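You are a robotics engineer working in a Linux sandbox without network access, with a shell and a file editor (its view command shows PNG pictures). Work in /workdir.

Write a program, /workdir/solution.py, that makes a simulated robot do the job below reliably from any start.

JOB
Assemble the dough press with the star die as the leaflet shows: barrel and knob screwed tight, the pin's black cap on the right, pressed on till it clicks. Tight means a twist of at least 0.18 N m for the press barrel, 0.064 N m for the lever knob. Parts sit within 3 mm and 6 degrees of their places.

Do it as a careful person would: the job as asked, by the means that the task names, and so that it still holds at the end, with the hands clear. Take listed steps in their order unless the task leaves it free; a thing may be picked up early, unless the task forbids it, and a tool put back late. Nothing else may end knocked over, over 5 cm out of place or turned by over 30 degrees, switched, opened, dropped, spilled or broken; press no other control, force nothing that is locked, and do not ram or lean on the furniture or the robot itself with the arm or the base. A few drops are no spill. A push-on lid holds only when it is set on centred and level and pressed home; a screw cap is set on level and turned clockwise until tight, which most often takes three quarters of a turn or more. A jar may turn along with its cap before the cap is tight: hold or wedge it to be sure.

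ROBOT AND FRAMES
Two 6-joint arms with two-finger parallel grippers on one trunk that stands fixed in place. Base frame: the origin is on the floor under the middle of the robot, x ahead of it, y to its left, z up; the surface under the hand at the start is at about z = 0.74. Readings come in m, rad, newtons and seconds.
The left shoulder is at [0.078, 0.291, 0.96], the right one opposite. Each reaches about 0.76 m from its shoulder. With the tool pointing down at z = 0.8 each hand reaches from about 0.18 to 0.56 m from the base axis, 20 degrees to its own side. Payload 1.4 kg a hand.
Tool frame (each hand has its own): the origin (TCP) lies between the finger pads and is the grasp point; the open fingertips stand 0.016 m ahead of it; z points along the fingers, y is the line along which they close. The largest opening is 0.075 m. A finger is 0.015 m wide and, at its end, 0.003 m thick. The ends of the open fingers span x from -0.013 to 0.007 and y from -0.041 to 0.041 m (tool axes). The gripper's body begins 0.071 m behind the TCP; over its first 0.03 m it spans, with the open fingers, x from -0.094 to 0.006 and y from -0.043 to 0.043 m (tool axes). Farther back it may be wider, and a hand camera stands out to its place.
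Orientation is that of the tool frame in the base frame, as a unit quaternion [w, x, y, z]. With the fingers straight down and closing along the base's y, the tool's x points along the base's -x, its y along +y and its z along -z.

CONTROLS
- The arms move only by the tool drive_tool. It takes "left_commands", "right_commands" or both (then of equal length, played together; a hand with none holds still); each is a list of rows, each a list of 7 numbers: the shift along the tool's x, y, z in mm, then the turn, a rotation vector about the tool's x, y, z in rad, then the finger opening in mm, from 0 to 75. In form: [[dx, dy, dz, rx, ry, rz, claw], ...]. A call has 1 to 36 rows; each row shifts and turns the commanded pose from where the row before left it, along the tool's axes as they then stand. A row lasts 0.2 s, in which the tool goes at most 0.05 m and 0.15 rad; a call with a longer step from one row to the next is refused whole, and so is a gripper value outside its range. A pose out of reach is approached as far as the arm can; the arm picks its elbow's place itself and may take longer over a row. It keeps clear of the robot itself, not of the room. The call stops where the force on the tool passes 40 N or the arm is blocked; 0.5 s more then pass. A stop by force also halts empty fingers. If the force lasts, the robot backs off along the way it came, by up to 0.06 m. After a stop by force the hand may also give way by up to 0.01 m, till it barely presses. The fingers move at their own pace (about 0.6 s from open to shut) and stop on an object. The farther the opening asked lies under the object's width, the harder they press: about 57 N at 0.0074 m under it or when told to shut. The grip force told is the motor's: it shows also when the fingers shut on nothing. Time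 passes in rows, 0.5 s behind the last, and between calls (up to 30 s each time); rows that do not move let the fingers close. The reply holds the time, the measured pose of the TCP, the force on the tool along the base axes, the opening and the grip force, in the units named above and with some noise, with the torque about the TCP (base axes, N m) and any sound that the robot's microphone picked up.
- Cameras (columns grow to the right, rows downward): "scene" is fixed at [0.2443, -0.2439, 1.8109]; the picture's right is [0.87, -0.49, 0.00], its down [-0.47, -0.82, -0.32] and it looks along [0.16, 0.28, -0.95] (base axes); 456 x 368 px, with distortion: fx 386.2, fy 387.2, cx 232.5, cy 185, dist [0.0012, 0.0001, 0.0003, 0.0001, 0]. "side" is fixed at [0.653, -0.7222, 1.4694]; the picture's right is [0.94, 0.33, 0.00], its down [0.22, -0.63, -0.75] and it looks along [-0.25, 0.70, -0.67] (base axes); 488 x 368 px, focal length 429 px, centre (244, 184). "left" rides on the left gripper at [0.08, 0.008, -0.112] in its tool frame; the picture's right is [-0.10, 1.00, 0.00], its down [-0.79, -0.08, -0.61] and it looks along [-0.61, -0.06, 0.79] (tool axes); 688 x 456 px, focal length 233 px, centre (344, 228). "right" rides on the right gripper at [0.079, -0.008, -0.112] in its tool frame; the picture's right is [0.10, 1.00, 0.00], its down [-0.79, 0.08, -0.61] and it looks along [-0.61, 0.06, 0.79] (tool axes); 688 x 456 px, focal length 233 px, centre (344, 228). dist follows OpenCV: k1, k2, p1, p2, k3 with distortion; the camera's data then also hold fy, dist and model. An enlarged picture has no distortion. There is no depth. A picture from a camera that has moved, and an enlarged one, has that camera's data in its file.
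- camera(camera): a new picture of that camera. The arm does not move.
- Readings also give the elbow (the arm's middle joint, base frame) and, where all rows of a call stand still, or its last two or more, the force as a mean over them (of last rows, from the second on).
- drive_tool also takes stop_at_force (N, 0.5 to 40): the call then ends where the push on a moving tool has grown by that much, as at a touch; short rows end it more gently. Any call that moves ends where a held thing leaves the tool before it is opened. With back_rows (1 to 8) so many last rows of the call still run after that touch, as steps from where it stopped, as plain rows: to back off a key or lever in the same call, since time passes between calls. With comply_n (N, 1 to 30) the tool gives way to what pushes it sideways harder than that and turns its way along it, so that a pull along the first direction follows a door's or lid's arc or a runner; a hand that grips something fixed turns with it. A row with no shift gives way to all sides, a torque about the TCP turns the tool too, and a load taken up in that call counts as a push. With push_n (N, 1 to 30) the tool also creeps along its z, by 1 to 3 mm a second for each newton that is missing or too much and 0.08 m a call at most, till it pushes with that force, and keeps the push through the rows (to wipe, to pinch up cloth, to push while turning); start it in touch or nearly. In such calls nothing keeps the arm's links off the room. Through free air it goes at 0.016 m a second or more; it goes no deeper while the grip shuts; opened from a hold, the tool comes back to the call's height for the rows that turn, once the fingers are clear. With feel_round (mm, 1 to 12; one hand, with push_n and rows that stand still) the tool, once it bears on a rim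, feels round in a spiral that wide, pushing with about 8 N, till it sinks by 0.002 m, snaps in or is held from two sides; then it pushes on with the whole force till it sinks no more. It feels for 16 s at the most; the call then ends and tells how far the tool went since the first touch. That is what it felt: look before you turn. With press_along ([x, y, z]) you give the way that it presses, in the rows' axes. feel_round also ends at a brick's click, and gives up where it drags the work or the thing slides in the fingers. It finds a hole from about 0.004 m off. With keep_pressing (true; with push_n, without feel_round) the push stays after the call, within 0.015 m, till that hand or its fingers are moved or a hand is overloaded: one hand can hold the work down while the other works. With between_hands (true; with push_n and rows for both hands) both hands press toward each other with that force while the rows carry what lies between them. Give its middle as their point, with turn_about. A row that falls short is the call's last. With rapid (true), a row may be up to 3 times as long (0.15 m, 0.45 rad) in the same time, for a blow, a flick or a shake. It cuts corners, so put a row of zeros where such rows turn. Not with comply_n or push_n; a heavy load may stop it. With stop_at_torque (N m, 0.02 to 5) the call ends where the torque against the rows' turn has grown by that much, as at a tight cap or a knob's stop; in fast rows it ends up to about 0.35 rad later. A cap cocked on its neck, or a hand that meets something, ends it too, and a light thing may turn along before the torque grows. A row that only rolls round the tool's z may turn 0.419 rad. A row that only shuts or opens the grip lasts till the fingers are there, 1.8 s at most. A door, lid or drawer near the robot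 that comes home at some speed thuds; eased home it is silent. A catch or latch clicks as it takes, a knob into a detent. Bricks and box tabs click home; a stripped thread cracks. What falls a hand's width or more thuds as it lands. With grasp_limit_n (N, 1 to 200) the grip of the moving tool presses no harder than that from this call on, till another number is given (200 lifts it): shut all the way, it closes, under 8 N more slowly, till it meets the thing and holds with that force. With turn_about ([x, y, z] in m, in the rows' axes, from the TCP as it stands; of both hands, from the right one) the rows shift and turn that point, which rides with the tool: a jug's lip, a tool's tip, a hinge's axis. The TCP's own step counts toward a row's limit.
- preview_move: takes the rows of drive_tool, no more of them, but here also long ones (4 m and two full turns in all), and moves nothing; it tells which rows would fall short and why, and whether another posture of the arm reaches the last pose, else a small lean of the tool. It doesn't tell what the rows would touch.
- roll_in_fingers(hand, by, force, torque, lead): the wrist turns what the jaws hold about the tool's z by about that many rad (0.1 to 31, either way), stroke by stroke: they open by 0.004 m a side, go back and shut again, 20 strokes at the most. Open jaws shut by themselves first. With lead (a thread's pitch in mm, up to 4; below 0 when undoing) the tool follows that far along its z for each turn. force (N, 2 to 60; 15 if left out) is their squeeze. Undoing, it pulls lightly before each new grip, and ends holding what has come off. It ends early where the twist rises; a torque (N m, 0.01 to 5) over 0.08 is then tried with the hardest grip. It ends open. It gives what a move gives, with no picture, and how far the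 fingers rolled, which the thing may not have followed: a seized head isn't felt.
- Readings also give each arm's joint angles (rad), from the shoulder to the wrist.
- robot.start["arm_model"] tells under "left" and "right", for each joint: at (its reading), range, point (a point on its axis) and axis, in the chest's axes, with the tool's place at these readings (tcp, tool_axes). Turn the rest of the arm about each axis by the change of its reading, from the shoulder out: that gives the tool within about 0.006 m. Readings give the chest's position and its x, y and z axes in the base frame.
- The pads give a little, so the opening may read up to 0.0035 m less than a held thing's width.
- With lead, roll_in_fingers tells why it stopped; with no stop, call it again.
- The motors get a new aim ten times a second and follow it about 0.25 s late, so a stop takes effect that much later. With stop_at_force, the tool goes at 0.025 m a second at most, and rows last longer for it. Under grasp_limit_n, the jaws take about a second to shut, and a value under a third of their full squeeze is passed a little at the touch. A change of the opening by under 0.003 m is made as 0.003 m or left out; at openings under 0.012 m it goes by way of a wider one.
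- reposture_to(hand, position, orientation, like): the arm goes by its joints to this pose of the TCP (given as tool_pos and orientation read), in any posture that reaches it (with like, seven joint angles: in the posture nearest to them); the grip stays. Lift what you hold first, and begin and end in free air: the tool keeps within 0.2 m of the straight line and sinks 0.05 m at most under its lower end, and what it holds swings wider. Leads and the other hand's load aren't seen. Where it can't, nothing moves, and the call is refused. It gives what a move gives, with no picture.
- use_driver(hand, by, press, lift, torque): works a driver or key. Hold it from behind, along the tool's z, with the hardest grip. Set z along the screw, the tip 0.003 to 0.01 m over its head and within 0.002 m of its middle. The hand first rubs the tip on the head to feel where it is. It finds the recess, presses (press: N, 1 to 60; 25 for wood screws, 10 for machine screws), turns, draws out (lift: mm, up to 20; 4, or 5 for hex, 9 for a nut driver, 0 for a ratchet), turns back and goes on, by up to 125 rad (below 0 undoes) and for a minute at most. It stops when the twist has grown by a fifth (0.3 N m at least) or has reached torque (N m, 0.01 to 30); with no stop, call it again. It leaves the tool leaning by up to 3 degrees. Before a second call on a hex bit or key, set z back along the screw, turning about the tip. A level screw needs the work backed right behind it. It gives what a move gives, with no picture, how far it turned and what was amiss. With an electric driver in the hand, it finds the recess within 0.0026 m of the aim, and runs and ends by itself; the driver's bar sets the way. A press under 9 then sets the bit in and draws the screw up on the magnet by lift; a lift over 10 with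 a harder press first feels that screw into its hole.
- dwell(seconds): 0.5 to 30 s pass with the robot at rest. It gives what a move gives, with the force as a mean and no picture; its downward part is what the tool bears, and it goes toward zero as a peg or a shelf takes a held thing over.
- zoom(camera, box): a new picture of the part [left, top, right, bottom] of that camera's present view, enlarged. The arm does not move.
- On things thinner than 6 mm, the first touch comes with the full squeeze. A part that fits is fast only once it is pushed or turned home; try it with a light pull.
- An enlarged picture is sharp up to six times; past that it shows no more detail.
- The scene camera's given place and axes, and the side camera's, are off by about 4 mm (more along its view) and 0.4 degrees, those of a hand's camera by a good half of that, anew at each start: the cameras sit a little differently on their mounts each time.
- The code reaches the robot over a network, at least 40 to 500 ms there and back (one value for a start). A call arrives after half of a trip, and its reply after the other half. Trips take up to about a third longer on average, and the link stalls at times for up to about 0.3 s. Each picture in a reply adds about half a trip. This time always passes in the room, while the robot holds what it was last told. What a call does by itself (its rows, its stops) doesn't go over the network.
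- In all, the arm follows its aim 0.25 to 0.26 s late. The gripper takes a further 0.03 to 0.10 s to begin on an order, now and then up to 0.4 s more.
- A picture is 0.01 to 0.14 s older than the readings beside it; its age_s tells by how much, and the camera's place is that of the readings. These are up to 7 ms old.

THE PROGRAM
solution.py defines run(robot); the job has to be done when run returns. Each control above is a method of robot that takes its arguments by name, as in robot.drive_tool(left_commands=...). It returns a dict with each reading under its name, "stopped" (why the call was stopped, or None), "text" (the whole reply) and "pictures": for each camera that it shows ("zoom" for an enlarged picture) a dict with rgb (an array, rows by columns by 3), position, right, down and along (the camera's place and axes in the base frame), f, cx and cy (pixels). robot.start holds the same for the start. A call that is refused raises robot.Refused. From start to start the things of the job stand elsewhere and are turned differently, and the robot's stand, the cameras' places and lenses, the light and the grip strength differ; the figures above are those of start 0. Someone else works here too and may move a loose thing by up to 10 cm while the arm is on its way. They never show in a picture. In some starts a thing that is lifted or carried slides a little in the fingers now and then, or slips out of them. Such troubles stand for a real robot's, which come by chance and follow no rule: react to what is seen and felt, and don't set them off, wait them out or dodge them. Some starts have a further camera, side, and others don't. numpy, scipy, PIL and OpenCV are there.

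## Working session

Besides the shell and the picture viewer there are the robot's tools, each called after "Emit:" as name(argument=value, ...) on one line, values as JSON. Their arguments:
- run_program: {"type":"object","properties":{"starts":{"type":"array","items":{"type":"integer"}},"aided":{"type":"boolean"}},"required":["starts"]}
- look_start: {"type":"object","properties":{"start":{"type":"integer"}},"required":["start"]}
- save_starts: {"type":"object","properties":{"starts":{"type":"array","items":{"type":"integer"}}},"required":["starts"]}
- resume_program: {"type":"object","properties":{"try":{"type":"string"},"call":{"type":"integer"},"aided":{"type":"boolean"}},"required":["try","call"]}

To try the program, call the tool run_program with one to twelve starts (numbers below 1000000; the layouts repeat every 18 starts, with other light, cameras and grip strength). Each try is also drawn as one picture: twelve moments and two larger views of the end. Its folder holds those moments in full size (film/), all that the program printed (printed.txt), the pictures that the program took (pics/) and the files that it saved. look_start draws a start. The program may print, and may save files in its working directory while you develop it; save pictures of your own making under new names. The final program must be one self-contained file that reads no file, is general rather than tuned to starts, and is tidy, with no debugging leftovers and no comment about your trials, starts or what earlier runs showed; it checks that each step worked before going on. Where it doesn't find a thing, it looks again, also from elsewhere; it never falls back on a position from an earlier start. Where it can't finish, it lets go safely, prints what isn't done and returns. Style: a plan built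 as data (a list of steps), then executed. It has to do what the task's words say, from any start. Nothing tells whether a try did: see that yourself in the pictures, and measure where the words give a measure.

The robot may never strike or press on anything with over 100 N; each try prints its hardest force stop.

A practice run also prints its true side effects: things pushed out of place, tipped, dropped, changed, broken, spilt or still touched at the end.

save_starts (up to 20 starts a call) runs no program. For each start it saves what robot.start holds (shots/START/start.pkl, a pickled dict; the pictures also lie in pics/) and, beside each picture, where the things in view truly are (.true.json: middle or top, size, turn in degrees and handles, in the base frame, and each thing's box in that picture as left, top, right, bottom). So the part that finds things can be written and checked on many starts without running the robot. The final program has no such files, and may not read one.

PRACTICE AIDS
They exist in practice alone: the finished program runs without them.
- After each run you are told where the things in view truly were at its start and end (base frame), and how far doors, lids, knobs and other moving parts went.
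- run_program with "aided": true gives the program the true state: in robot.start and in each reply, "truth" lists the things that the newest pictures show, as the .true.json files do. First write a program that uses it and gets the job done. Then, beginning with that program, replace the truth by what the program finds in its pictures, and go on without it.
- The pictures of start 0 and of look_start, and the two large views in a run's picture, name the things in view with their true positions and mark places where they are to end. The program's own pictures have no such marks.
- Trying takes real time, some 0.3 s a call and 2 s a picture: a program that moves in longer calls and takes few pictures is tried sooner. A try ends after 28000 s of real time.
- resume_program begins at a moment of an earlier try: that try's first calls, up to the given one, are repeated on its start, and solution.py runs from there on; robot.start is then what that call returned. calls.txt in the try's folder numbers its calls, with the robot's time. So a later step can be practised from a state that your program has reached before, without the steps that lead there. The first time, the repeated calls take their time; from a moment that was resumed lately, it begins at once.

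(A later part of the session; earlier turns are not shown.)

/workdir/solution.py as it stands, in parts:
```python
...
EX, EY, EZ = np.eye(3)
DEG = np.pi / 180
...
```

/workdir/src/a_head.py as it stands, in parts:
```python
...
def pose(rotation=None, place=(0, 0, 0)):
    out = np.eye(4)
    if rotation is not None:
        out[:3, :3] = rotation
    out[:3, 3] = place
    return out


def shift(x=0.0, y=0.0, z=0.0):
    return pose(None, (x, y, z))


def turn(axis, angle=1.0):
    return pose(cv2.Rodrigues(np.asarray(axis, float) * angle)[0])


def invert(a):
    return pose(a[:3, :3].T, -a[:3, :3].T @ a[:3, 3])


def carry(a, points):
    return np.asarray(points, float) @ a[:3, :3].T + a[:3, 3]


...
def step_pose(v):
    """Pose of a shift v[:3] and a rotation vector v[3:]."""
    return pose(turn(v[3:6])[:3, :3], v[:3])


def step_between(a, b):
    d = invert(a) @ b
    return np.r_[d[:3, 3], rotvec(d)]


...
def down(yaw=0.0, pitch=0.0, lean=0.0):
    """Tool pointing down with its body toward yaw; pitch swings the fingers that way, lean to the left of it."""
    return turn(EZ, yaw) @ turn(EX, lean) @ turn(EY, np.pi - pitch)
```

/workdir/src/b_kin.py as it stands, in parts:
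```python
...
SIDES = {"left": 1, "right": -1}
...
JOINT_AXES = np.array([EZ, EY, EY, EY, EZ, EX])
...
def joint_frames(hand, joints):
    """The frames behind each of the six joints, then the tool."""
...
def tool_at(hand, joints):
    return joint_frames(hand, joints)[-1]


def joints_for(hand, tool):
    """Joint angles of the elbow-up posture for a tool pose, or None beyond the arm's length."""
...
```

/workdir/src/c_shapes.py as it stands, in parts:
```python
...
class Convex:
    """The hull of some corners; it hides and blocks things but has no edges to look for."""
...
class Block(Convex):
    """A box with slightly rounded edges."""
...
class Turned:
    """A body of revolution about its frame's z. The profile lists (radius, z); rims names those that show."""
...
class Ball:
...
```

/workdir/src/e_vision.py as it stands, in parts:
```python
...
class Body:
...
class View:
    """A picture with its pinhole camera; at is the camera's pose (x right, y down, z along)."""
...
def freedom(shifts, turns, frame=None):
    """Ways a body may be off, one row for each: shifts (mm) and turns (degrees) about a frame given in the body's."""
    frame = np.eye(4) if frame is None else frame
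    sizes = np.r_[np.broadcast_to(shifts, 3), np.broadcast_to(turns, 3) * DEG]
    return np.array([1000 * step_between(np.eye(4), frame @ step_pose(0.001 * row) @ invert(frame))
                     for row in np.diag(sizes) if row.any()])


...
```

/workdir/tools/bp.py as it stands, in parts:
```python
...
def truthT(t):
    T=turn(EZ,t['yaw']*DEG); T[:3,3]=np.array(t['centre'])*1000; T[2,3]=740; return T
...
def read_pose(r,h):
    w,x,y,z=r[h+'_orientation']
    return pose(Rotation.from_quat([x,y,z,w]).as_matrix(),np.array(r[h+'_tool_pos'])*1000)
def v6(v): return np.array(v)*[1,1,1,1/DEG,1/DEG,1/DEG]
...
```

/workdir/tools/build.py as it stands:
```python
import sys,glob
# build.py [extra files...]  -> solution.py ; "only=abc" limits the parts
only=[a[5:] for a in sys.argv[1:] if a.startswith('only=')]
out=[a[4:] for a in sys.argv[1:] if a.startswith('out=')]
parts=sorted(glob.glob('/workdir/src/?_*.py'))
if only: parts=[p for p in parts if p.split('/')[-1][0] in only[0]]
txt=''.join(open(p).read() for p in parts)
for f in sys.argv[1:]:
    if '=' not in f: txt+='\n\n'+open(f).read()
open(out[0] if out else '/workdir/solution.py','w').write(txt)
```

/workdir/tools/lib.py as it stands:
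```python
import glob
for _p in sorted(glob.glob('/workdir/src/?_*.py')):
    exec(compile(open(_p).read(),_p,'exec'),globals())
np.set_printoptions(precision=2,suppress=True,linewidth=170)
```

View /workdir/view/a.png

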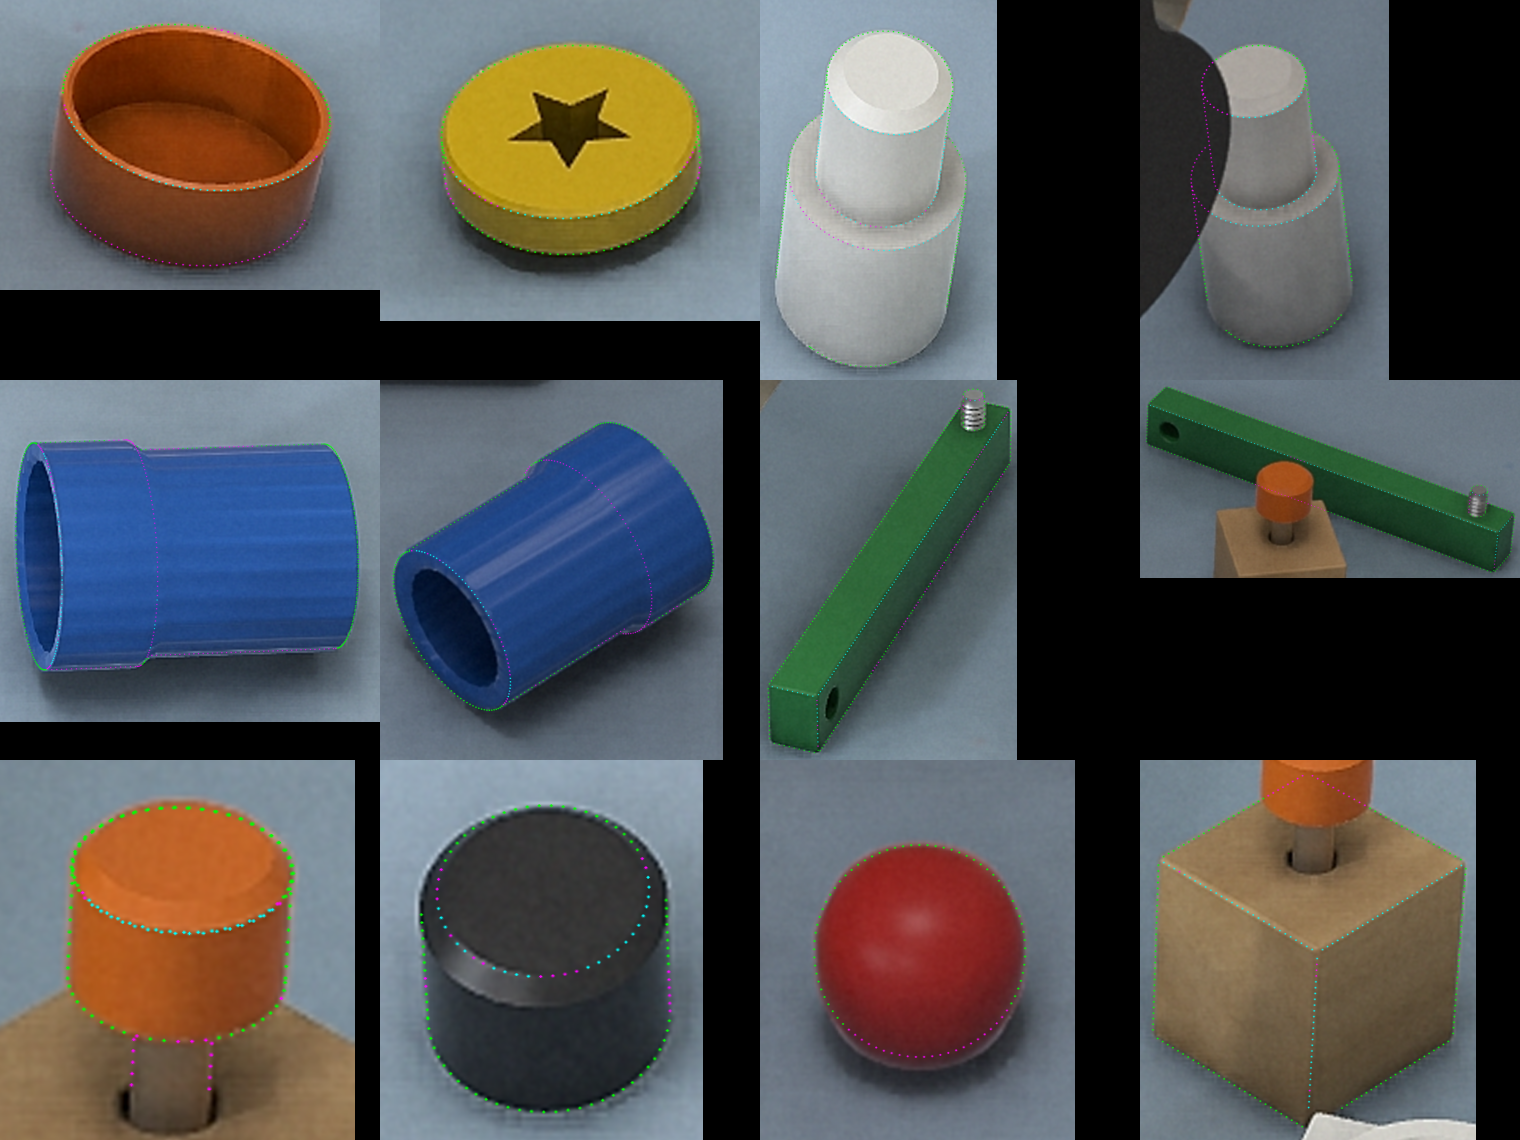

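```bash
cd /workdir && cat > src/d_parts.py <<'EOF'


# ---------------------------------------------------------------- the parts and the hand

# The stand's frame lies under the middle of its base, with y toward the post and x to the leaflet's right.
BASE_TOP, NECK_TOP, POST_TOP = 19.0, 83.7, 194.0
NECK_Y, PIVOT_Y, PIVOT_Z, POST_HALF = -7.7, 77.5, 181.0, 20.0
ACROSS = turn(EY, 90 * DEG)


def hole(frame, radius, half_length):
    """A dark plug that stands for the two mouths of a cross hole."""
    return Turned("shade", [(0, -half_length), (radius, -half_length), (radius, half_length), (0, half_length)], frame)


# Each loose part has its frame under the middle of its foot, with z along its axis.
SHAPES = {
    "stand": [Block("wood", (-55, 55), (-107.5, 107.5), (3, BASE_TOP), 2.0),
              Block("wood", (-POST_HALF, POST_HALF), (61, 97), (BASE_TOP, 169), 0.8),
              Block("wood", (-POST_HALF, -8.5), (61, 97), (169, POST_TOP)),
              Block("wood", (8.5, POST_HALF), (61, 97), (169, POST_TOP)),
              Block("wood", (-8.5, 8.5), (89.3, 97), (169, POST_TOP)),
              Block("white", (-31, 31), (-38.7, 61), (61, 72)),
              Turned("white", [(14.7, 72), (21.9, 72), (21.9, NECK_TOP), (14.7, NECK_TOP)], shift(y=NECK_Y), (2, 3)),
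              Block("white", (28, 34), (-38.5, 26), (BASE_TOP, 25), plain=True),
              Block("white", (-34, -28), (-38.5, 26), (BASE_TOP, 25), plain=True),
              Block("white", (-28, 28), (20, 26), (BASE_TOP, 25), plain=True)],
    "dish": [Turned("rust", [(0, 0), (26.5, 0), (27, 21.5), (24.7, 21.5), (24.7, 2.5), (0, 2.5)], rims=(1, 2, 3))],
    "die": [Turned("yellow", [(0, 0), (14, 0), (14, 6), (21.4, 6), (21.4, 14), (20.6, 14.7), (0, 14.7)], rims=(1, 3, 4, 5))],
    "barrel": [Turned("blue", [(22.5, 0), (26.6, 0), (26.6, 22), (24, 25), (24, 70), (18, 70), (18, 20), (22.5, 20)],
                      rims=(0, 1, 4, 5))],
    "piston": [Turned("white", [(0, 0), (15.5, 0), (17.4, 2.5), (17.4, 42.5), (12, 42.5), (12, 72.5), (9.5, 75), (0, 75)],
                      rims=(1, 2, 3, 5, 6))],
    "lever": [Block("green", (-8, 8), (-83.6, 83.6), (0, 21.5), 0.7),
              Turned("steel", [(0, 21.5), (3.5, 21.5), (3.5, 32.5), (0, 32.5)], shift(y=-70), (2,))],
    "pin": [Turned("steel", [(0, 0), (2.5, 0), (4, 2.5), (4, 54), (0, 54)], rims=(1,)),
            Turned("orange", [(0, 54), (11, 54), (11, 68), (9, 70), (0, 70)])],
    "cap": [Turned("black", [(0, 0), (10.9, 0), (10.9, 16), (9, 18), (0, 18)], rims=(1, 2, 3))],
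    "knob": [Ball("red", (0, 0, 17), 17.1)],
    "block": [Block("wood", (-22, 22), (-22, 22), (0, 44.7), 1.0)],
}


def hand_shapes(gap):
    """The gripper in the tool frame, with its fingers this far apart."""
    tip = [(x, y, 16) for x in (-6, 2) for y in (0, 3)]
    waist = [(x, y, -8) for x in (-20, 5) for y in (0, 9)]
    knee = [(6, 0, -45), (6, 27, -45), (-48, 0, -45), (-48, 14, -45)]
    root = [(6, 0, -66), (6, 33, -66), (-90, 0, -66), (-90, 14, -66)]
    fingers = [Convex("hand", (np.array(part) + [0, gap / 2, 0]) * [1, sign, 1])
               for sign in (-1, 1) for part in (tip + waist, waist + knee, knee + root)]
    return fingers + [Block("hand", (-96, 8), (-48, 48), (-101, -64), plain=True),
                      Turned("hand", [(0, -200), (32, -200), (32, -101), (0, -101)], shift(x=-44), rims=())]
EOF
cat > tools/t7.py <<'EOF'
from bp import *
out=[]
for run in ['005_start0','005_start11','005_start5']:
    d=pickle.load(open(f'/workdir/runs/{run}/data.pkl','rb'))
    S=truthT({t['name']:t for t in d['start']['truth']}['press stand'])
    for e in d['D']:
        v=View(e['pic']); T=read_pose(e['r'],e['h']); h=e['h']
        hand=Body(hand_shapes(e['r'][h+'_finger_gap']*1000),T)
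        f=Fit([v],Body(SHAPES['stand'],S),freedom(6,3,invert(S)@T),[hand])
        true=S@invert(f.at)@T; q=joints_for(h,T); dq=joints_for(h,true)-q
        e6=step_between(T,true); w=np.r_[T[:3,:3]@e6[:3],T[:3,:3]@e6[3:]]
        print(run[4:],h[0],round(f.support,2),'q',np.round(q,1),'dq',np.round(dq/DEG,1),'tool',np.round(v6(e6),1),'w',np.round(w[:3],1))
        out.append((run,h,T,true,S))
pickle.dump(out,open('err.pkl','wb'))
EOF
cd tools && python3 t7.py | sed 's/  */ /g'
```

```text
start0 l 0.86 q [-0.2 -0.6 0.7 0.9 0. -0.5] dq [ 0.4 4.7 -2.2 1.8 -0.6 2. ] tool [ 0.9 1.6 6.5 -1.6 4.1 1.6] w [ 2.1 0.8 -6.4]
start0 l 0.81 q [ 0.2 -0. 0.5 1.2 -0.8 1. ] dq [-0.8 3.4 -2.8 2.2 -0.9 0.3] tool [-5.8 0.8 2.8 2.4 0.7 -1.2] w [ 4.9 -4. 1.1]
start0 l 0.86 q [-0.2 -0.1 0.4 1.1 -0. -0.5] dq [ 0.9 4. -2.7 2.8 -0.5 1.7] tool [-1.4 2.9 2.9 -1.6 3.8 0.8] w [ 0.8 3.1 -2.9]
start0 l 0.8 q [-0.1 0.4 -0.2 1.3 -0.5 1.3] dq [-0.2 4. -5.1 4.8 -0.2 1. ] tool [-1. 1.1 2.7 3.4 0.8 -0.6] w [ 1.2 -1.9 -2.1]
start0 l 0.83 q [-0.3 -0.1 0.6 0.5 0.1 -0.4] dq [ 1.3 4.1 -3.3 3.5 -1.1 2.4] tool [ 2.4 6.7 8.3 -1.2 4.2 1.7] w [ 1.5 5.9 -9.1]
start0 l 0.78 q [-0.4 -0.3 0.8 0.6 0. 0.9] dq [ 1.4 4.3 -2.5 2.9 -0.5 2.5] tool [ 8.4 -0.1 7.6 3.6 3. 1.4] w [ 2.1 6.3 -9.1]
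start0 l 0.84 q [-0.3 0.1 0.2 0.8 -0.2 -0. ] dq [ 0.6 3.9 -3.7 4.2 -0.6 2.1] tool [3.6 5. 6.4 0.3 4.2 0.8] w [ 0.9 3.7 -8.1]
start0 l 0.84 q [-0.2 0.4 0.1 1. -0.4 0.1] dq [ 0.5 3.8 -4.6 5.1 -0.4 1.7] tool [ 0.9 3.6 0.8 0.9 3.6 -0.3] w [ 0.6 3.1 -2.2]
start0 l 0.89 q [-0.2 0. 0.3 0.9 -0.2 -0.5] dq [ 1. 3.9 -3.2 3.6 -0.6 2. ] tool [-1.2 6.6 5.5 -1.7 3.7 0.3] w [ 1.5 5.1 -6.9]
start0 r 0.81 q [0.5 0.2 0. 1.1 0.5 0.1] dq [ 1. -0.3 -0.3 -0. -2.1 -2.4] tool [-0.9 -1.4 -0.1 1.8 -0.3 -3.6] w [ 1.5 -0.8 -0.3]
start0 r 0.86 q [ 0.6 -0.1 0.5 0.4 0.2 -0.3] dq [ 0.9 -0.3 0. 0. -2. -3.2] tool [-0.7 -2.3 -0.7 1.3 0.3 -3.8] w [ 1.9 -1.3 1. ]
start0 r 0.83 q [ 0.6 -0.1 0.5 0.4 -0. 0.7] dq [ 0.9 -0.2 -0.3 0.4 -1.7 -3.2] tool [-0.2 -0.8 -1.5 0.8 -0.7 -3.8] w [-0.6 -1.4 0.8]
start0 r 0.89 q [ 0.6 -0.2 0.8 0.5 0.4 -0.6] dq [ 1.6 -0.4 0.1 -0.5 -2.4 -2.1] tool [-2.4 -1.7 0.4 1.5 0.7 -3.7] w [2.3 1.5 1. ]
start0 r 0.88 q [ 0.8 0.5 -0.1 1. 0. -0.6] dq [ 0.6 0. -0.1 -0.3 -1.8 -2.9] tool [-1.4 -4. -0.5 1.6 0.6 -3.5] w [4.1 0.4 1. ]
start0 r 0.84 q [ 1. 0.2 0.2 1. -0.8 1. ] dq [ 0.9 0.3 -0.1 0.2 -1.5 -2.4] tool [-0.3 -0.8 -2. 0.5 -1.3 -3.3] w [-1.2 -0.2 1.8]
start0 r 0.84 q [ 0.7 -0.1 0.5 0.6 -0.3 0.5] dq [ 1.3 -0.1 -0.1 0.1 -1.8 -2.9] tool [-0.1 0.4 -2.3 0.7 -0.8 -3.9] w [-1.4 0.1 1.9]
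start0 r 0.88 q [ 0.6 -0.1 0.8 0. -0.1 -0.1] dq [ 1.6 -0.4 0.1 0.1 -2.4 -2.9] tool [-1.7 0.7 -2.4 1.2 -0.3 -4. ] w [-1.1 0.5 2.8]
start0 r 0.9 q [0.5 0.2 0. 0.8 0.1 0.9] dq [ 1. -0. -0.3 0.2 -1.6 -3.1] tool [ 1.6 -0.1 -0.1 0.7 -0.9 -4. ] w [-1.5 0.4 -0.4]
start11 l 0.82 q [-0.4 -0.4 0.6 0.9 0.1 -0.7] dq [ 0.7 -3.5 1.8 -1.8 -2. 0. ] tool [-0.3 -2.9 -6.7 3.4 -1.6 -0.9] w [-2.4 -2.1 6.6]
start11 l 0.67 q [ 0. -0. 0.5 0.9 -0.8 0.7] dq [ 1. -2.8 2.3 -2.1 -1. 0.6] tool [-0. -0.8 -4. -1. -2.4 1.8] w [-1. 2.5 3.1]
start11 l 0.86 q [-0.4 0. 0.3 1.1 0. -0.7] dq [ 0.5 -2.8 2.3 -2.7 -1.3 -0.3] tool [-0.6 -2.1 -3.2 2.9 -1.8 -0.8] w [ 0.6 -1.7 3.4]
start11 l 0.8 q [-0.2 0.5 -0.3 1.3 -0.5 1.1] dq [ 0.3 -2.7 3.6 -3.8 -0.9 -0.3] tool [-2.5 0.7 -2.6 -2.1 -2. 0.7] w [ 1.2 -0.8 3.3]
start11 l 0.88 q [-0.4 0.1 0.4 0.5 0.2 -0.5] dq [ 0.2 -3. 2.8 -2.9 -1.3 -0.6] tool [-1.5 -2.7 -6.7 2.5 -2.1 -1.3] w [-1.9 -2.2 6.8]
start11 l 0.79 q [-0.6 -0.1 0.6 0.5 0.1 0.8] dq [ 0.3 -3.3 2.6 -2.8 -1.5 -0.7] tool [-3.6 -0.3 -5.4 -1.5 -3.5 -1.1] w [-2.2 -2.4 5.6]
start11 l 0.84 q [-0.4 0.3 0. 0.8 -0.1 -0.1] dq [-0. -3. 3.5 -3.6 -1. -0.6] tool [-1. -4.5 -5.4 1.4 -2.9 -0.2] w [-2.6 -2.9 5.9]
start11 l 0.87 q [-0.3 0.5 -0.1 1. -0.4 0. ] dq [ 0.1 -3.1 4.1 -4. -0.8 -0.5] tool [ 0.5 -3.1 -2.7 0.7 -2.8 0.5] w [-1.7 -1.4 3.4]
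start11 l 0.86 q [-0.4 0.2 0.2 0.9 -0.1 -0.6] dq [ 0.5 -2.9 3.1 -3.3 -1.4 -0.4] tool [-0.2 -2. -5.2 2.8 -1.9 -0.4] w [-1. -0.5 5.4]
start11 r 0.78 q [ 0.3 0.2 -0. 1.2 0.5 -0.1] dq [ 0.1 -0.1 0.2 -0.6 0.2 -0.1] tool [-1.4 0.3 0.9 -0.1 -0.4 -0.4] w [ 1.1 1.2 -0.3]
start11 r 0.88 q [ 0.4 -0.1 0.6 0.4 0.4 -0.4] dq [ 0.1 0.5 -0.7 0.2 0.1 -0.6] tool [-2.4 -1. 1. -0.1 -0. -0.7] w [2.2 1.4 1. ]
start11 r 0.77 q [ 0.4 -0.1 0.5 0.4 0.1 0.5] dq [-0.3 0.3 -0. -0.1 0.6 -1. ] tool [ 0. -1.3 0.9 -0.3 0.3 -0.8] w [ 0.7 -0.8 -1.2]
start11 r 0.85 q [ 0.4 -0.2 0.7 0.6 0.5 -0.8] dq [ 0.8 0.4 -0.7 -0.2 -0.1 0.1] tool [-5.2 -0.6 1.2 -0.1 -0.2 -0.7] w [2. 4.5 2. ]
start11 r 0.84 q [ 0.7 0.4 -0. 1. 0.1 -0.7] dq [-0.1 1. -1.1 0.3 0.5 -0.4] tool [-2.5 -1.8 2.5 -0.5 -0.1 -0.2] w [ 2.6 2.5 -1.8]
start11 r 0.85 q [ 0.9 0.1 0.3 0.9 -0.7 0.8] dq [-0.7 -0.1 0.8 -0.9 1.2 -1. ] tool [ 2.9 -0.8 3.7 -0.5 0.9 -0.3] w [ 0.1 -2.2 -4.3]
start11 r 0.86 q [ 0.5 -0.2 0.6 0.5 -0.2 0.3] dq [ 0. 0.2 -0.1 0. 0.5 -0.8] tool [ 0.5 1. 0.5 -0.5 0.3 -0.8] w [-0.3 1. -0.6]
start11 r 0.84 q [ 0.4 -0.2 0.8 0. 0. -0.2] dq [ 0.3 0.2 -0.6 0.5 0. -0.9] tool [-2.7 0.8 0.2 -0.3 0. -1.1] w [1. 2. 1.7]
start11 r 0.83 q [0.4 0.2 0. 0.8 0.2 0.7] dq [-0.4 -0. 0.9 -0.9 1. -1.1] tool [ 1.1 -2.1 2.3 -0.7 0.5 -0.7] w [-0.7 -0.7 -3.1]
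start5 l 0.75 q [-0. -0.5 0.6 0.9 -0. -0.4] dq [ 1.2 -2. 0.7 0.2 -0.9 -1.1] tool [ 0.6 1.8 -5.1 0.7 -1. -2.1] w [-3.6 1.8 3.7]
start5 l 0.67 q [ 0.3 0.1 0.4 1.2 -0.8 1.1] dq [ 0.9 -0.6 0.3 -0.2 0.4 -0.7] tool [ 1.8 1.5 -3.7 -1. -0.3 -0.9] w [-0.7 4.3 0.8]
start5 l 0.79 q [-0.1 -0.1 0.4 1.1 -0. -0.4] dq [ 0.9 -1.5 0.8 -0.5 -0.2 -1.4] tool [-0.5 2.1 -2.8 0.6 -1.1 -2.2] w [-0.5 2.3 2.6]
start5 l 0.87 q [-0.2 -0. 0.5 0.5 0.1 -0.3] dq [ 0.5 -1.9 1.2 -0.3 -0.3 -1.9] tool [ 0.1 1.5 -5.7 0.4 -0.9 -2.4] w [-3.3 1.8 4.5]
start5 l 0.73 q [-0.3 -0.3 0.8 0.6 -0. 1. ] dq [ 0.9 -1.9 0.9 -0.2 -0.2 -1.4] tool [ 3.7 0.3 -5.2 -1.2 -0.5 -2.2] w [-2.7 4.7 3.5]
start5 l 0.79 q [-0.2 0.2 0.1 0.8 -0.2 0. ] dq [ 0.3 -1.6 1.4 -0.5 0.1 -1.7] tool [ 2.1 -0.4 -5.1 -0.2 -0.8 -1.8] w [-3.8 1.5 3.7]
start5 l 0.85 q [-0.2 0.5 -0. 1. -0.4 0.2] dq [ 0.4 -1.4 1.3 -0.7 0.3 -1.6] tool [ 2.1 0.3 -3.8 -0.5 -0.8 -1.6] w [-1.9 2.5 3.1]
start5 l 0.74 q [-0.2 0.1 0.3 0.9 -0.2 -0.4] dq [ 0.5 -1.5 1. -0.3 -0.1 -1.7] tool [ 0.9 1.2 -4.7 0.3 -0.8 -2. ] w [-2.4 2. 3.8]
start5 l 0.76 q [-0.5 -0. 0.3 1. 0.4 0.2] dq [ 0.4 -1.5 0.8 -0.5 -0.2 -1.7] tool [ 1.7 1.4 -3.1 -0.1 -1. -2.5] w [-2.2 1.4 2.8]
start5 r 0.77 q [ 0.6 -0. 0.5 0.4 0.2 -0.3] dq [ 1.1 0.8 -0.6 0.8 -2.7 -0.5] tool [ 2.3 -0. 2.7 1.5 1.5 -1.1] w [ 0.4 0.2 -3.5]
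start5 r 0.81 q [ 0.7 -0. 0.4 0.4 -0. 0.7] dq [ 1.1 0.9 -0.9 1. -2.3 -0.3] tool [ 2. -0.2 2.5 1.8 -0.2 -1.2] w [-0.1 1.2 -3. ]
start5 r 0.74 q [ 0.6 -0.1 0.7 0.4 0.4 -0.6] dq [ 1.3 0.3 -0.5 0.8 -2.6 -0.2] tool [ 1.8 0.3 0.9 1.1 1.9 -1. ] w [-0.6 -0.8 -1.8]
start5 r 0.87 q [ 0.8 0.6 -0.3 1.1 0. -0.6] dq [ 0.6 1.1 -0.8 0.7 -2.2 -0.2] tool [ 1.5 -1.6 3. 1.3 1.9 -0.7] w [ 1.5 -1.3 -3.1]
start5 r 0.8 q [ 1. 0.3 0.1 1. -0.8 0.9] dq [ 0.7 1.5 -1.1 1.3 -2. 0.4] tool [-0. 1. 1.1 1.7 -1.1 -1.3] w [ 0.8 0.6 -1.1]
start5 r 0.79 q [ 0.7 -0. 0.5 0.5 -0.3 0.5] dq [ 1.3 1.1 -0.8 0.8 -2.2 -0.2] tool [ 1.5 1.9 1.2 1.6 -0.1 -1.6] w [-0.7 1.9 -1.8]
start5 r 0.71 q [ 0.6 -0. 0.7 0. -0.1 -0.1] dq [ 1.4 0.6 -0.5 0.6 -2.7 -0.4] tool [ 1.2 1.9 0.7 1.6 0.7 -1.4] w [-1.2 1.3 -1.7]
start5 r 0.75 q [ 0.5 0.3 -0.1 0.8 0.1 0.9] dq [ 1.1 0.8 -0.8 0.6 -2. -0.3] tool [ 2.6 0.7 4.1 1.5 -0.7 -1.2] w [-0.7 2.8 -3.9]
start5 r 0.72 q [ 1. -0.2 0.8 0.1 -0.1 -0.4] dq [ 0.7 0.8 -0.8 1.4 -2.1 -1. ] tool [ 3. -1.1 0.6 0.9 1.9 -1.6] w [ 1.1 -2.3 -2. ]
```

```bash
cd /workdir && cat > tools/t8.py <<'EOF'
from bp import *
from scipy.optimize import least_squares
out=pickle.load(open('err.pkl','rb'))
def grav(h,q):
    F=joint_frames(h,q); m=[(F[1][:3,3]*.5+F[2][:3,3]*.5,1.3,1),(F[2][:3,3]*.5+F[3][:3,3]*.5,1.0,2),(F[4][:3,3],0.45,3),(carry(F[6],[-40,0,-100]),1.0,5)]
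    return np.array([sum(np.cross(c-F[j][:3,3],[0,0,-9.81*w])@(F[j][:3,:3]@JOINT_AXES[j]) for c,w,k in m if k>=j)/1000 for j in range(6)])
for mode in ['joints','joints+tool','joints+tool+base','joints+tool+base+sag','joints+tool+base+gain']:
  allr=[]
  for run in ['005_start0','005_start11','005_start5']:
    for h in SIDES:
        E=[e for e in out if e[0]==run and e[1]==h]; Q=[joints_for(h,e[2]) for e in E]; G=[grav(h,q) for q in Q]
        sig=np.r_[np.ones(6)*3*DEG,np.r_[[2.5]*3,[0.3*DEG]*3]*('tool' in mode),np.r_[[1]*3,0.1*DEG,0.1*DEG,0.4*DEG]*('base' in mode),np.array([0,.2,.2,1,1,1])*DEG*('sag' in mode),np.ones(6)*0.02*('gain' in mode)]
        def res(x,raw=False):
            p=x*sig; r=[]
            for e,q,g in zip(E,Q,G):
                S=e[4]; T=S@step_pose(p[12:18])@invert(S)@tool_at(h,q+p[:6]+p[18:24]*g+p[24:30]*q)@invert(tool_at(h,q))@e[2]@step_pose(p[6:12])
                piv=invert(T)@S@shift(z=60)
                r.append(v6(step_between(T@piv,e[3]@piv))/[.5,.5,.5,.2,.2,.2])
            return np.array(r)*[.5,.5,.5,.2,.2,.2] if raw else np.r_[np.ravel(r),x]
        x=least_squares(res,np.zeros(30)).x; r=res(x,True); allr.append(r); p=x*sig
        if 'sag' in mode or mode=='joints+tool+base': print(run,h,np.round(p[:6]/DEG,1),np.round(v6(p[6:12]),1),np.round(v6(p[12:18]),1),np.round(p[19:24]/DEG,2))
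  print(mode,np.sqrt((np.concatenate(allr)**2).mean(0)),np.abs(np.concatenate(allr)).max(0))
EOF
cd tools && python3 t8.py | sed 's/  */ /g'
```

```text
joints [2.34 1.75 2.44 0.24 0.39 0.3 ] [8.15 4. 6.96 0.64 0.9 0.63]
joints+tool [1.48 1.33 1.37 0.33 0.36 0.25] [4.33 3.45 3.81 1.03 1.02 0.54]
005_start0 left [ 1.7 0.5 0.1 3.1 -1.2 1.8] [-2.3 -1.2 4.4 0.1 0.5 0. ] [ 3.4 7.5 0.3 -0. 0.5 -0.9] [0. 0. 0. 0. 0.]
005_start0 right [ 0.4 0.3 0. -0.6 -0.9 -3.2] [ 1. -0.2 -3.3 0.3 0.1 -0. ] [-0.6 0.6 -0. 0.2 -0.2 -0. ] [0. 0. 0. 0. 0.]
005_start11 left [-0.2 -0.1 0.1 -2.9 -1.1 -1. ] [ 1.2 1.4 -3.1 0. -0.1 -0. ] [-5.3 -6.8 0.5 0.3 -0. -0.1] [0. 0. 0. 0. 0.]
005_start11 right [-0.4 0.3 0. -0.4 1.2 -1. ] [-0.8 -1.8 0.3 0.2 0.2 0. ] [ 0.2 -0.6 0.3 0.1 -0.2 -0.2] [0. 0. 0. 0. 0.]
005_start5 left [ 0.2 -0.3 0.3 -1.1 -0.2 -2.3] [ 1.5 1.8 -2.9 -0. 0.2 -0. ] [-1.5 -2.9 0.5 0.2 0.2 -0.3] [0. 0. 0. 0. 0.]
005_start5 right [ 0.2 0.2 0.4 -0.2 -1.4 -0.7] [ 1.1 1.7 0.5 0.1 0.4 -0. ] [-1. 1.1 1.6 0.2 -0.3 0.1] [0. 0. 0. 0. 0.]
joints+tool+base [1.25 0.96 0.61 0.17 0.23 0.2 ] [2.83 2.07 1.43 0.58 0.5 0.44]
005_start0 left [ 1.2 1.4 -0.8 2.7 -0.7 1.4] [-1.6 -0.8 3.7 0.2 0.4 0. ] [ 2.3 5.4 0.7 -0.1 0.4 -0.8] [-0.05 0.07 0.38 -1.29 0.3 ]
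005_start0 right [ 0.4 -0.7 0.4 -0.5 -1. -3.2] [ 1. -0. -1.5 0.2 0.1 -0. ] [-1.5 1.7 0.2 0.2 -0.3 -0. ] [0.06 0. 0.22 0.68 0.04]
005_start11 left [ 0.1 -2.9 1.9 -2.9 -1.4 -0.9] [ 0.4 0.3 -0.9 -0.2 0. -0. ] [-2.3 -2.7 -0.4 0.2 -0. -0.3] [ 0.16 -0.06 0.27 1.23 0.25]
005_start11 right [-0.5 -0.8 0.3 -0.4 1.1 -1.1] [-1. -1.6 1.3 0.2 0.2 0. ] [-0.8 1.2 0.2 0. -0.2 -0.2] [0.07 0.06 0.08 0.57 0.09]
005_start5 left [ 0.2 -1.8 0.9 -0.9 -0.1 -2.4] [ 1.1 0.8 -1.3 -0.1 0.2 -0. ] [-0.8 -1.1 -0.3 0.1 0.1 -0.4] [ 0.12 -0.07 0.63 0.4 0.21]
005_start5 right [ 0.2 0.2 -0.5 -0.1 -1.3 -0.8] [ 1.3 1.8 -1.2 0. 0.4 -0. ] [-1.4 1.4 0.6 0.2 -0.3 -0. ] [ 0.02 0.16 -0.2 -0.75 0.26]
joints+tool+base+sag [1.18 0.81 0.41 0.16 0.17 0.18] [3.31 2.34 1.15 0.38 0.49 0.35]
joints+tool+base+gain [0.93 0.77 0.46 0.19 0.17 0.19] [2.61 2.6 1.1 0.53 0.46 0.53]
```

```bash
cd /workdir && cat > tools/t8.py <<'EOF'
from bp import *
import sys
from scipy.optimize import least_squares
out=pickle.load(open(sys.argv[1] if len(sys.argv)>1 else 'err.pkl','rb'))
def grav(h,q):
    F=joint_frames(h,q); m=[(F[1][:3,3]*.5+F[2][:3,3]*.5,1.3,1),(F[2][:3,3]*.5+F[3][:3,3]*.5,1.0,2),(F[4][:3,3],0.45,3),(carry(F[6],[-40,0,-100]),1.0,5)]
    return np.array([sum(np.cross(c-F[j][:3,3],[0,0,-9.81*w])@(F[j][:3,:3]@JOINT_AXES[j]) for c,w,k in m if k>=j)/1000 for j in range(6)])
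runs=sorted({e[0] for e in out})
for mode in ['base','wide','base+wide','base+sag','wide+sag','base+wide+sag','base+wide+sag+gain','base+gain','wide+gain']:
  allr=[];cost=0
  for run in runs:
    for h in SIDES:
        E=[e for e in out if e[0]==run and e[1]==h]; Q=[joints_for(h,e[2]) for e in E]; G=[grav(h,q) for q in Q]
        if not E: continue
        sig=np.r_[np.ones(6)*3*DEG,np.r_[[15 if 'wide' in mode else 2.5]*3,[0.3*DEG]*3],np.r_[[15 if 'base' in mode else 0.4]*3,0.02*DEG,0.02*DEG,0.4*DEG],np.array([0,.2,.2,1,1,1])*DEG*('sag' in mode),np.ones(6)*0.02*('gain' in mode)]
        def res(x,raw=False):
            p=x*sig; r=[]
            for e,q,g in zip(E,Q,G):
                S=e[4]; T=S@step_pose(p[12:18])@invert(S)@tool_at(h,q+p[:6]+p[18:24]*g+p[24:30]*q)@invert(tool_at(h,q))@e[2]@step_pose(p[6:12])
                piv=invert(T)@S@shift(z=60)
                r.append(v6(step_between(T@piv,e[3]@piv))/[.5,.5,.5,.2,.2,.2])
            return np.array(r)*[.5,.5,.5,.2,.2,.2] if raw else np.r_[np.ravel(r),x]
        so=least_squares(res,np.zeros(30)); x=so.x; cost+=so.cost; r=res(x,True); allr.append(r); p=x*sig
        if mode in('base+wide+sag+gain',): print(run,h,np.round(p[:6]/DEG,1),np.round(v6(p[6:12]),1),np.round(v6(p[12:18]),1),np.round(p[19:24]/DEG,2),np.round(p[24:]*100,1))
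  print(mode,round(cost),np.sqrt((np.concatenate(allr)**2).mean(0)),np.abs(np.concatenate(allr)).max(0))
EOF
cd tools && python3 t8.py | sed 's/  */ /g'
```

```text
base 430 [1.29 0.98 0.59 0.19 0.25 0.21] [2.58 2.02 1.58 0.44 0.57 0.44]
wide 731 [1.39 1.2 1.08 0.27 0.33 0.22] [3.5 2.81 2.95 0.88 0.84 0.51]
base+wide 427 [1.29 0.98 0.59 0.19 0.25 0.21] [2.58 2.05 1.59 0.44 0.57 0.44]
base+sag 310 [1.08 0.73 0.5 0.21 0.2 0.2 ] [2.8 2. 1.39 0.59 0.69 0.42]
wide+sag 456 [1.34 0.96 0.54 0.21 0.23 0.2 ] [4.37 2.94 1.63 0.61 0.59 0.45]
base+wide+sag 307 [1.08 0.73 0.5 0.21 0.2 0.2 ] [2.81 2. 1.4 0.57 0.69 0.42]
005_start0 left [ 0.3 0.8 -0.3 4.1 -0.6 1.5] [-1.2 -1.4 1.2 -0. 0.2 0. ] [-0.5 14.2 -1.7 0. 0. -0. ] [-0.06 0.03 0.26 -0.04 0.2 ] [-0.9 0.5 -0.5 -1. 0.5 0.2]
005_start0 right [ 1.3 -0.8 -0.3 0.2 -1.4 -3.4] [ 0.3 0.2 -4.1 0.1 -0.2 -0. ] [-4.8 1.9 -2.3 0. -0. 0. ] [ 0.05 0.11 -0.02 -0.26 -0.3 ] [-2.5 0.5 0.1 -0.2 -2. -0.1]
005_start11 left [-0.3 -1. -0. -2.6 -1.4 -0.9] [ 0.2 0.4 1.7 -0.2 0. -0. ] [-8.2 -8.6 0.5 0. 0. -0. ] [0.05 0.04 0.18 0.3 0.12] [-0.7 -0.1 -0.5 -0.6 -1. -0.1]
005_start11 right [-0.1 -0.2 -0.5 -0.3 1. -1.2] [-1. -1.4 0.4 0.1 -0. -0. ] [-3.6 -0.6 0.2 0. -0. -0. ] [ 0.04 0.1 0.21 0.11 -0.13] [-2. 0.4 0.1 0.3 -1.3 0.1]
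005_start5 left [-0.2 -0.8 0.1 -0.5 0. -2.3] [ 1.1 0.7 -1.8 -0.1 0.2 -0. ] [-3.9 -2.3 -2.5 0. 0. -0. ] [-0.01 0.01 0.54 0.26 0.2 ] [-0.4 0.8 -0.6 -0.3 0.1 0.1]
005_start5 right [ 1.1 1.3 -1.7 -0.5 -1.7 -1. ] [ 0.9 2.2 -0.7 -0.1 0.1 -0. ] [-1.1 -2.1 2.9 0. -0. 0. ] [-0.01 0.19 0.21 -2.34 -0.03] [-2.4 0.3 0.5 1. -2.8 -0.1]
base+wide+sag+gain 255 [0.96 0.64 0.44 0.18 0.19 0.2 ] [2.62 1.83 1.05 0.59 0.58 0.59]
base+gain 272 [0.98 0.7 0.5 0.18 0.19 0.2 ] [2.59 2. 1.21 0.57 0.58 0.59]
wide+gain 355 [1.01 0.88 0.55 0.25 0.21 0.22] [3.31 3.16 1.31 0.81 0.59 0.62]
```

```bash
cd /workdir && cat > exp/base.py <<'EOF'
import pickle, time
np.set_printoptions(precision=2,suppress=True,linewidth=200)
LOG=open('log.txt','w')
def log(*a): print(*a,file=LOG,flush=True)
def v6(v): return np.array(v)*[1,1,1,1/DEG,1/DEG,1/DEG]
EOF
cat > exp/e2.py <<'EOF'
def read_pose(r,h):
    w,x,y,z=r[h+'_orientation']
    return pose(Rotation.from_quat([x,y,z,w]).as_matrix(),np.array(r[h+'_tool_pos'])*1000)
def run(robot):
    h='left'; aim=[read_pose(robot.start,h)]; D=[]
    def play(Q,tag,goal=None):
        P=aim+[tool_at(h,q) for q in Q]
        r=robot.drive_tool(left_commands=[list(map(float,step_between(a,b)))+[75] for a,b in zip(P,P[1:])])
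        aim[0]=P[-1]; T=read_pose(r,h); q=joints_for(h,T); goal=Q[-1] if goal is None else goal
        log(tag,r['time_s'],np.round((q-goal)*1000,1),np.round(T[:3,3]-tool_at(h,goal)[:3,3],1),r[h+'_force'],r[h+'_torque'])
        D.append((tag,np.array(Q),goal,{k:v for k,v in r.items() if k!='truth'})); return q
    rng=np.random.default_rng(1)
    q0=joints_for(h,aim[0]); G=shift(380,200,920)@down(-20*DEG,25*DEG); q1=joints_for(h,G)
    play([q0+(q1-q0)*k/8 for k in range(1,9)],'go')
    sg=np.array([1,1,-1,1,-1,1])
    for k in range(3):
        for s in (1,-1):
            play([q1-s*sg*0.04,q1-s*sg*0.04],'away'); play([q1-s*sg*0.04*(1-i/n) for n in [(2,5,12)[k]] for i in range(1,n+1)],f'slide{k} {s}')
    for s in (1,-1):
        for i in range(1,11): play([q1+s*sg*0.003*i+(0 if s==1 else sg*0.03)],f'step {s}')
    for name,A,n,hold in [('d6',0.014,6,1),('d10',0.014,10,1),('d10big',0.024,10,1),('d6slow',0.014,6,2)]:
        for k in range(5):
            q=joints_for(h,shift(*rng.uniform(-8,8,3))@G@turn(rng.normal(size=3)*0.02))
            play([q]+[q+sg*[1,1,1,1.5,1.5,1.5]*A*(1-i/n)*(-1)**i for i in range(n+1) for _ in range(hold)],name)
    pickle.dump(D,open('data.pkl','wb'))
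EOF
python3 tools/build.py only=ab exp/base.py exp/e2.py
```

```text
(no output)
```

Emit:
run_program(starts=[4,13], aided=true)

```text
start 4: the program ran to its end; ended at 96 s after 53 calls; force stops 0; side effects: none; picture: runs/006_start4/film.png
truly, at the start (base frame, m): 
truly, at the end (base frame, m):

start 13: the program ran to its end; ended at 100 s after 53 calls; force stops 0; side effects: none; picture: runs/006_start13/film.png
truly, at the start (base frame, m): 
truly, at the end (base frame, m):
```

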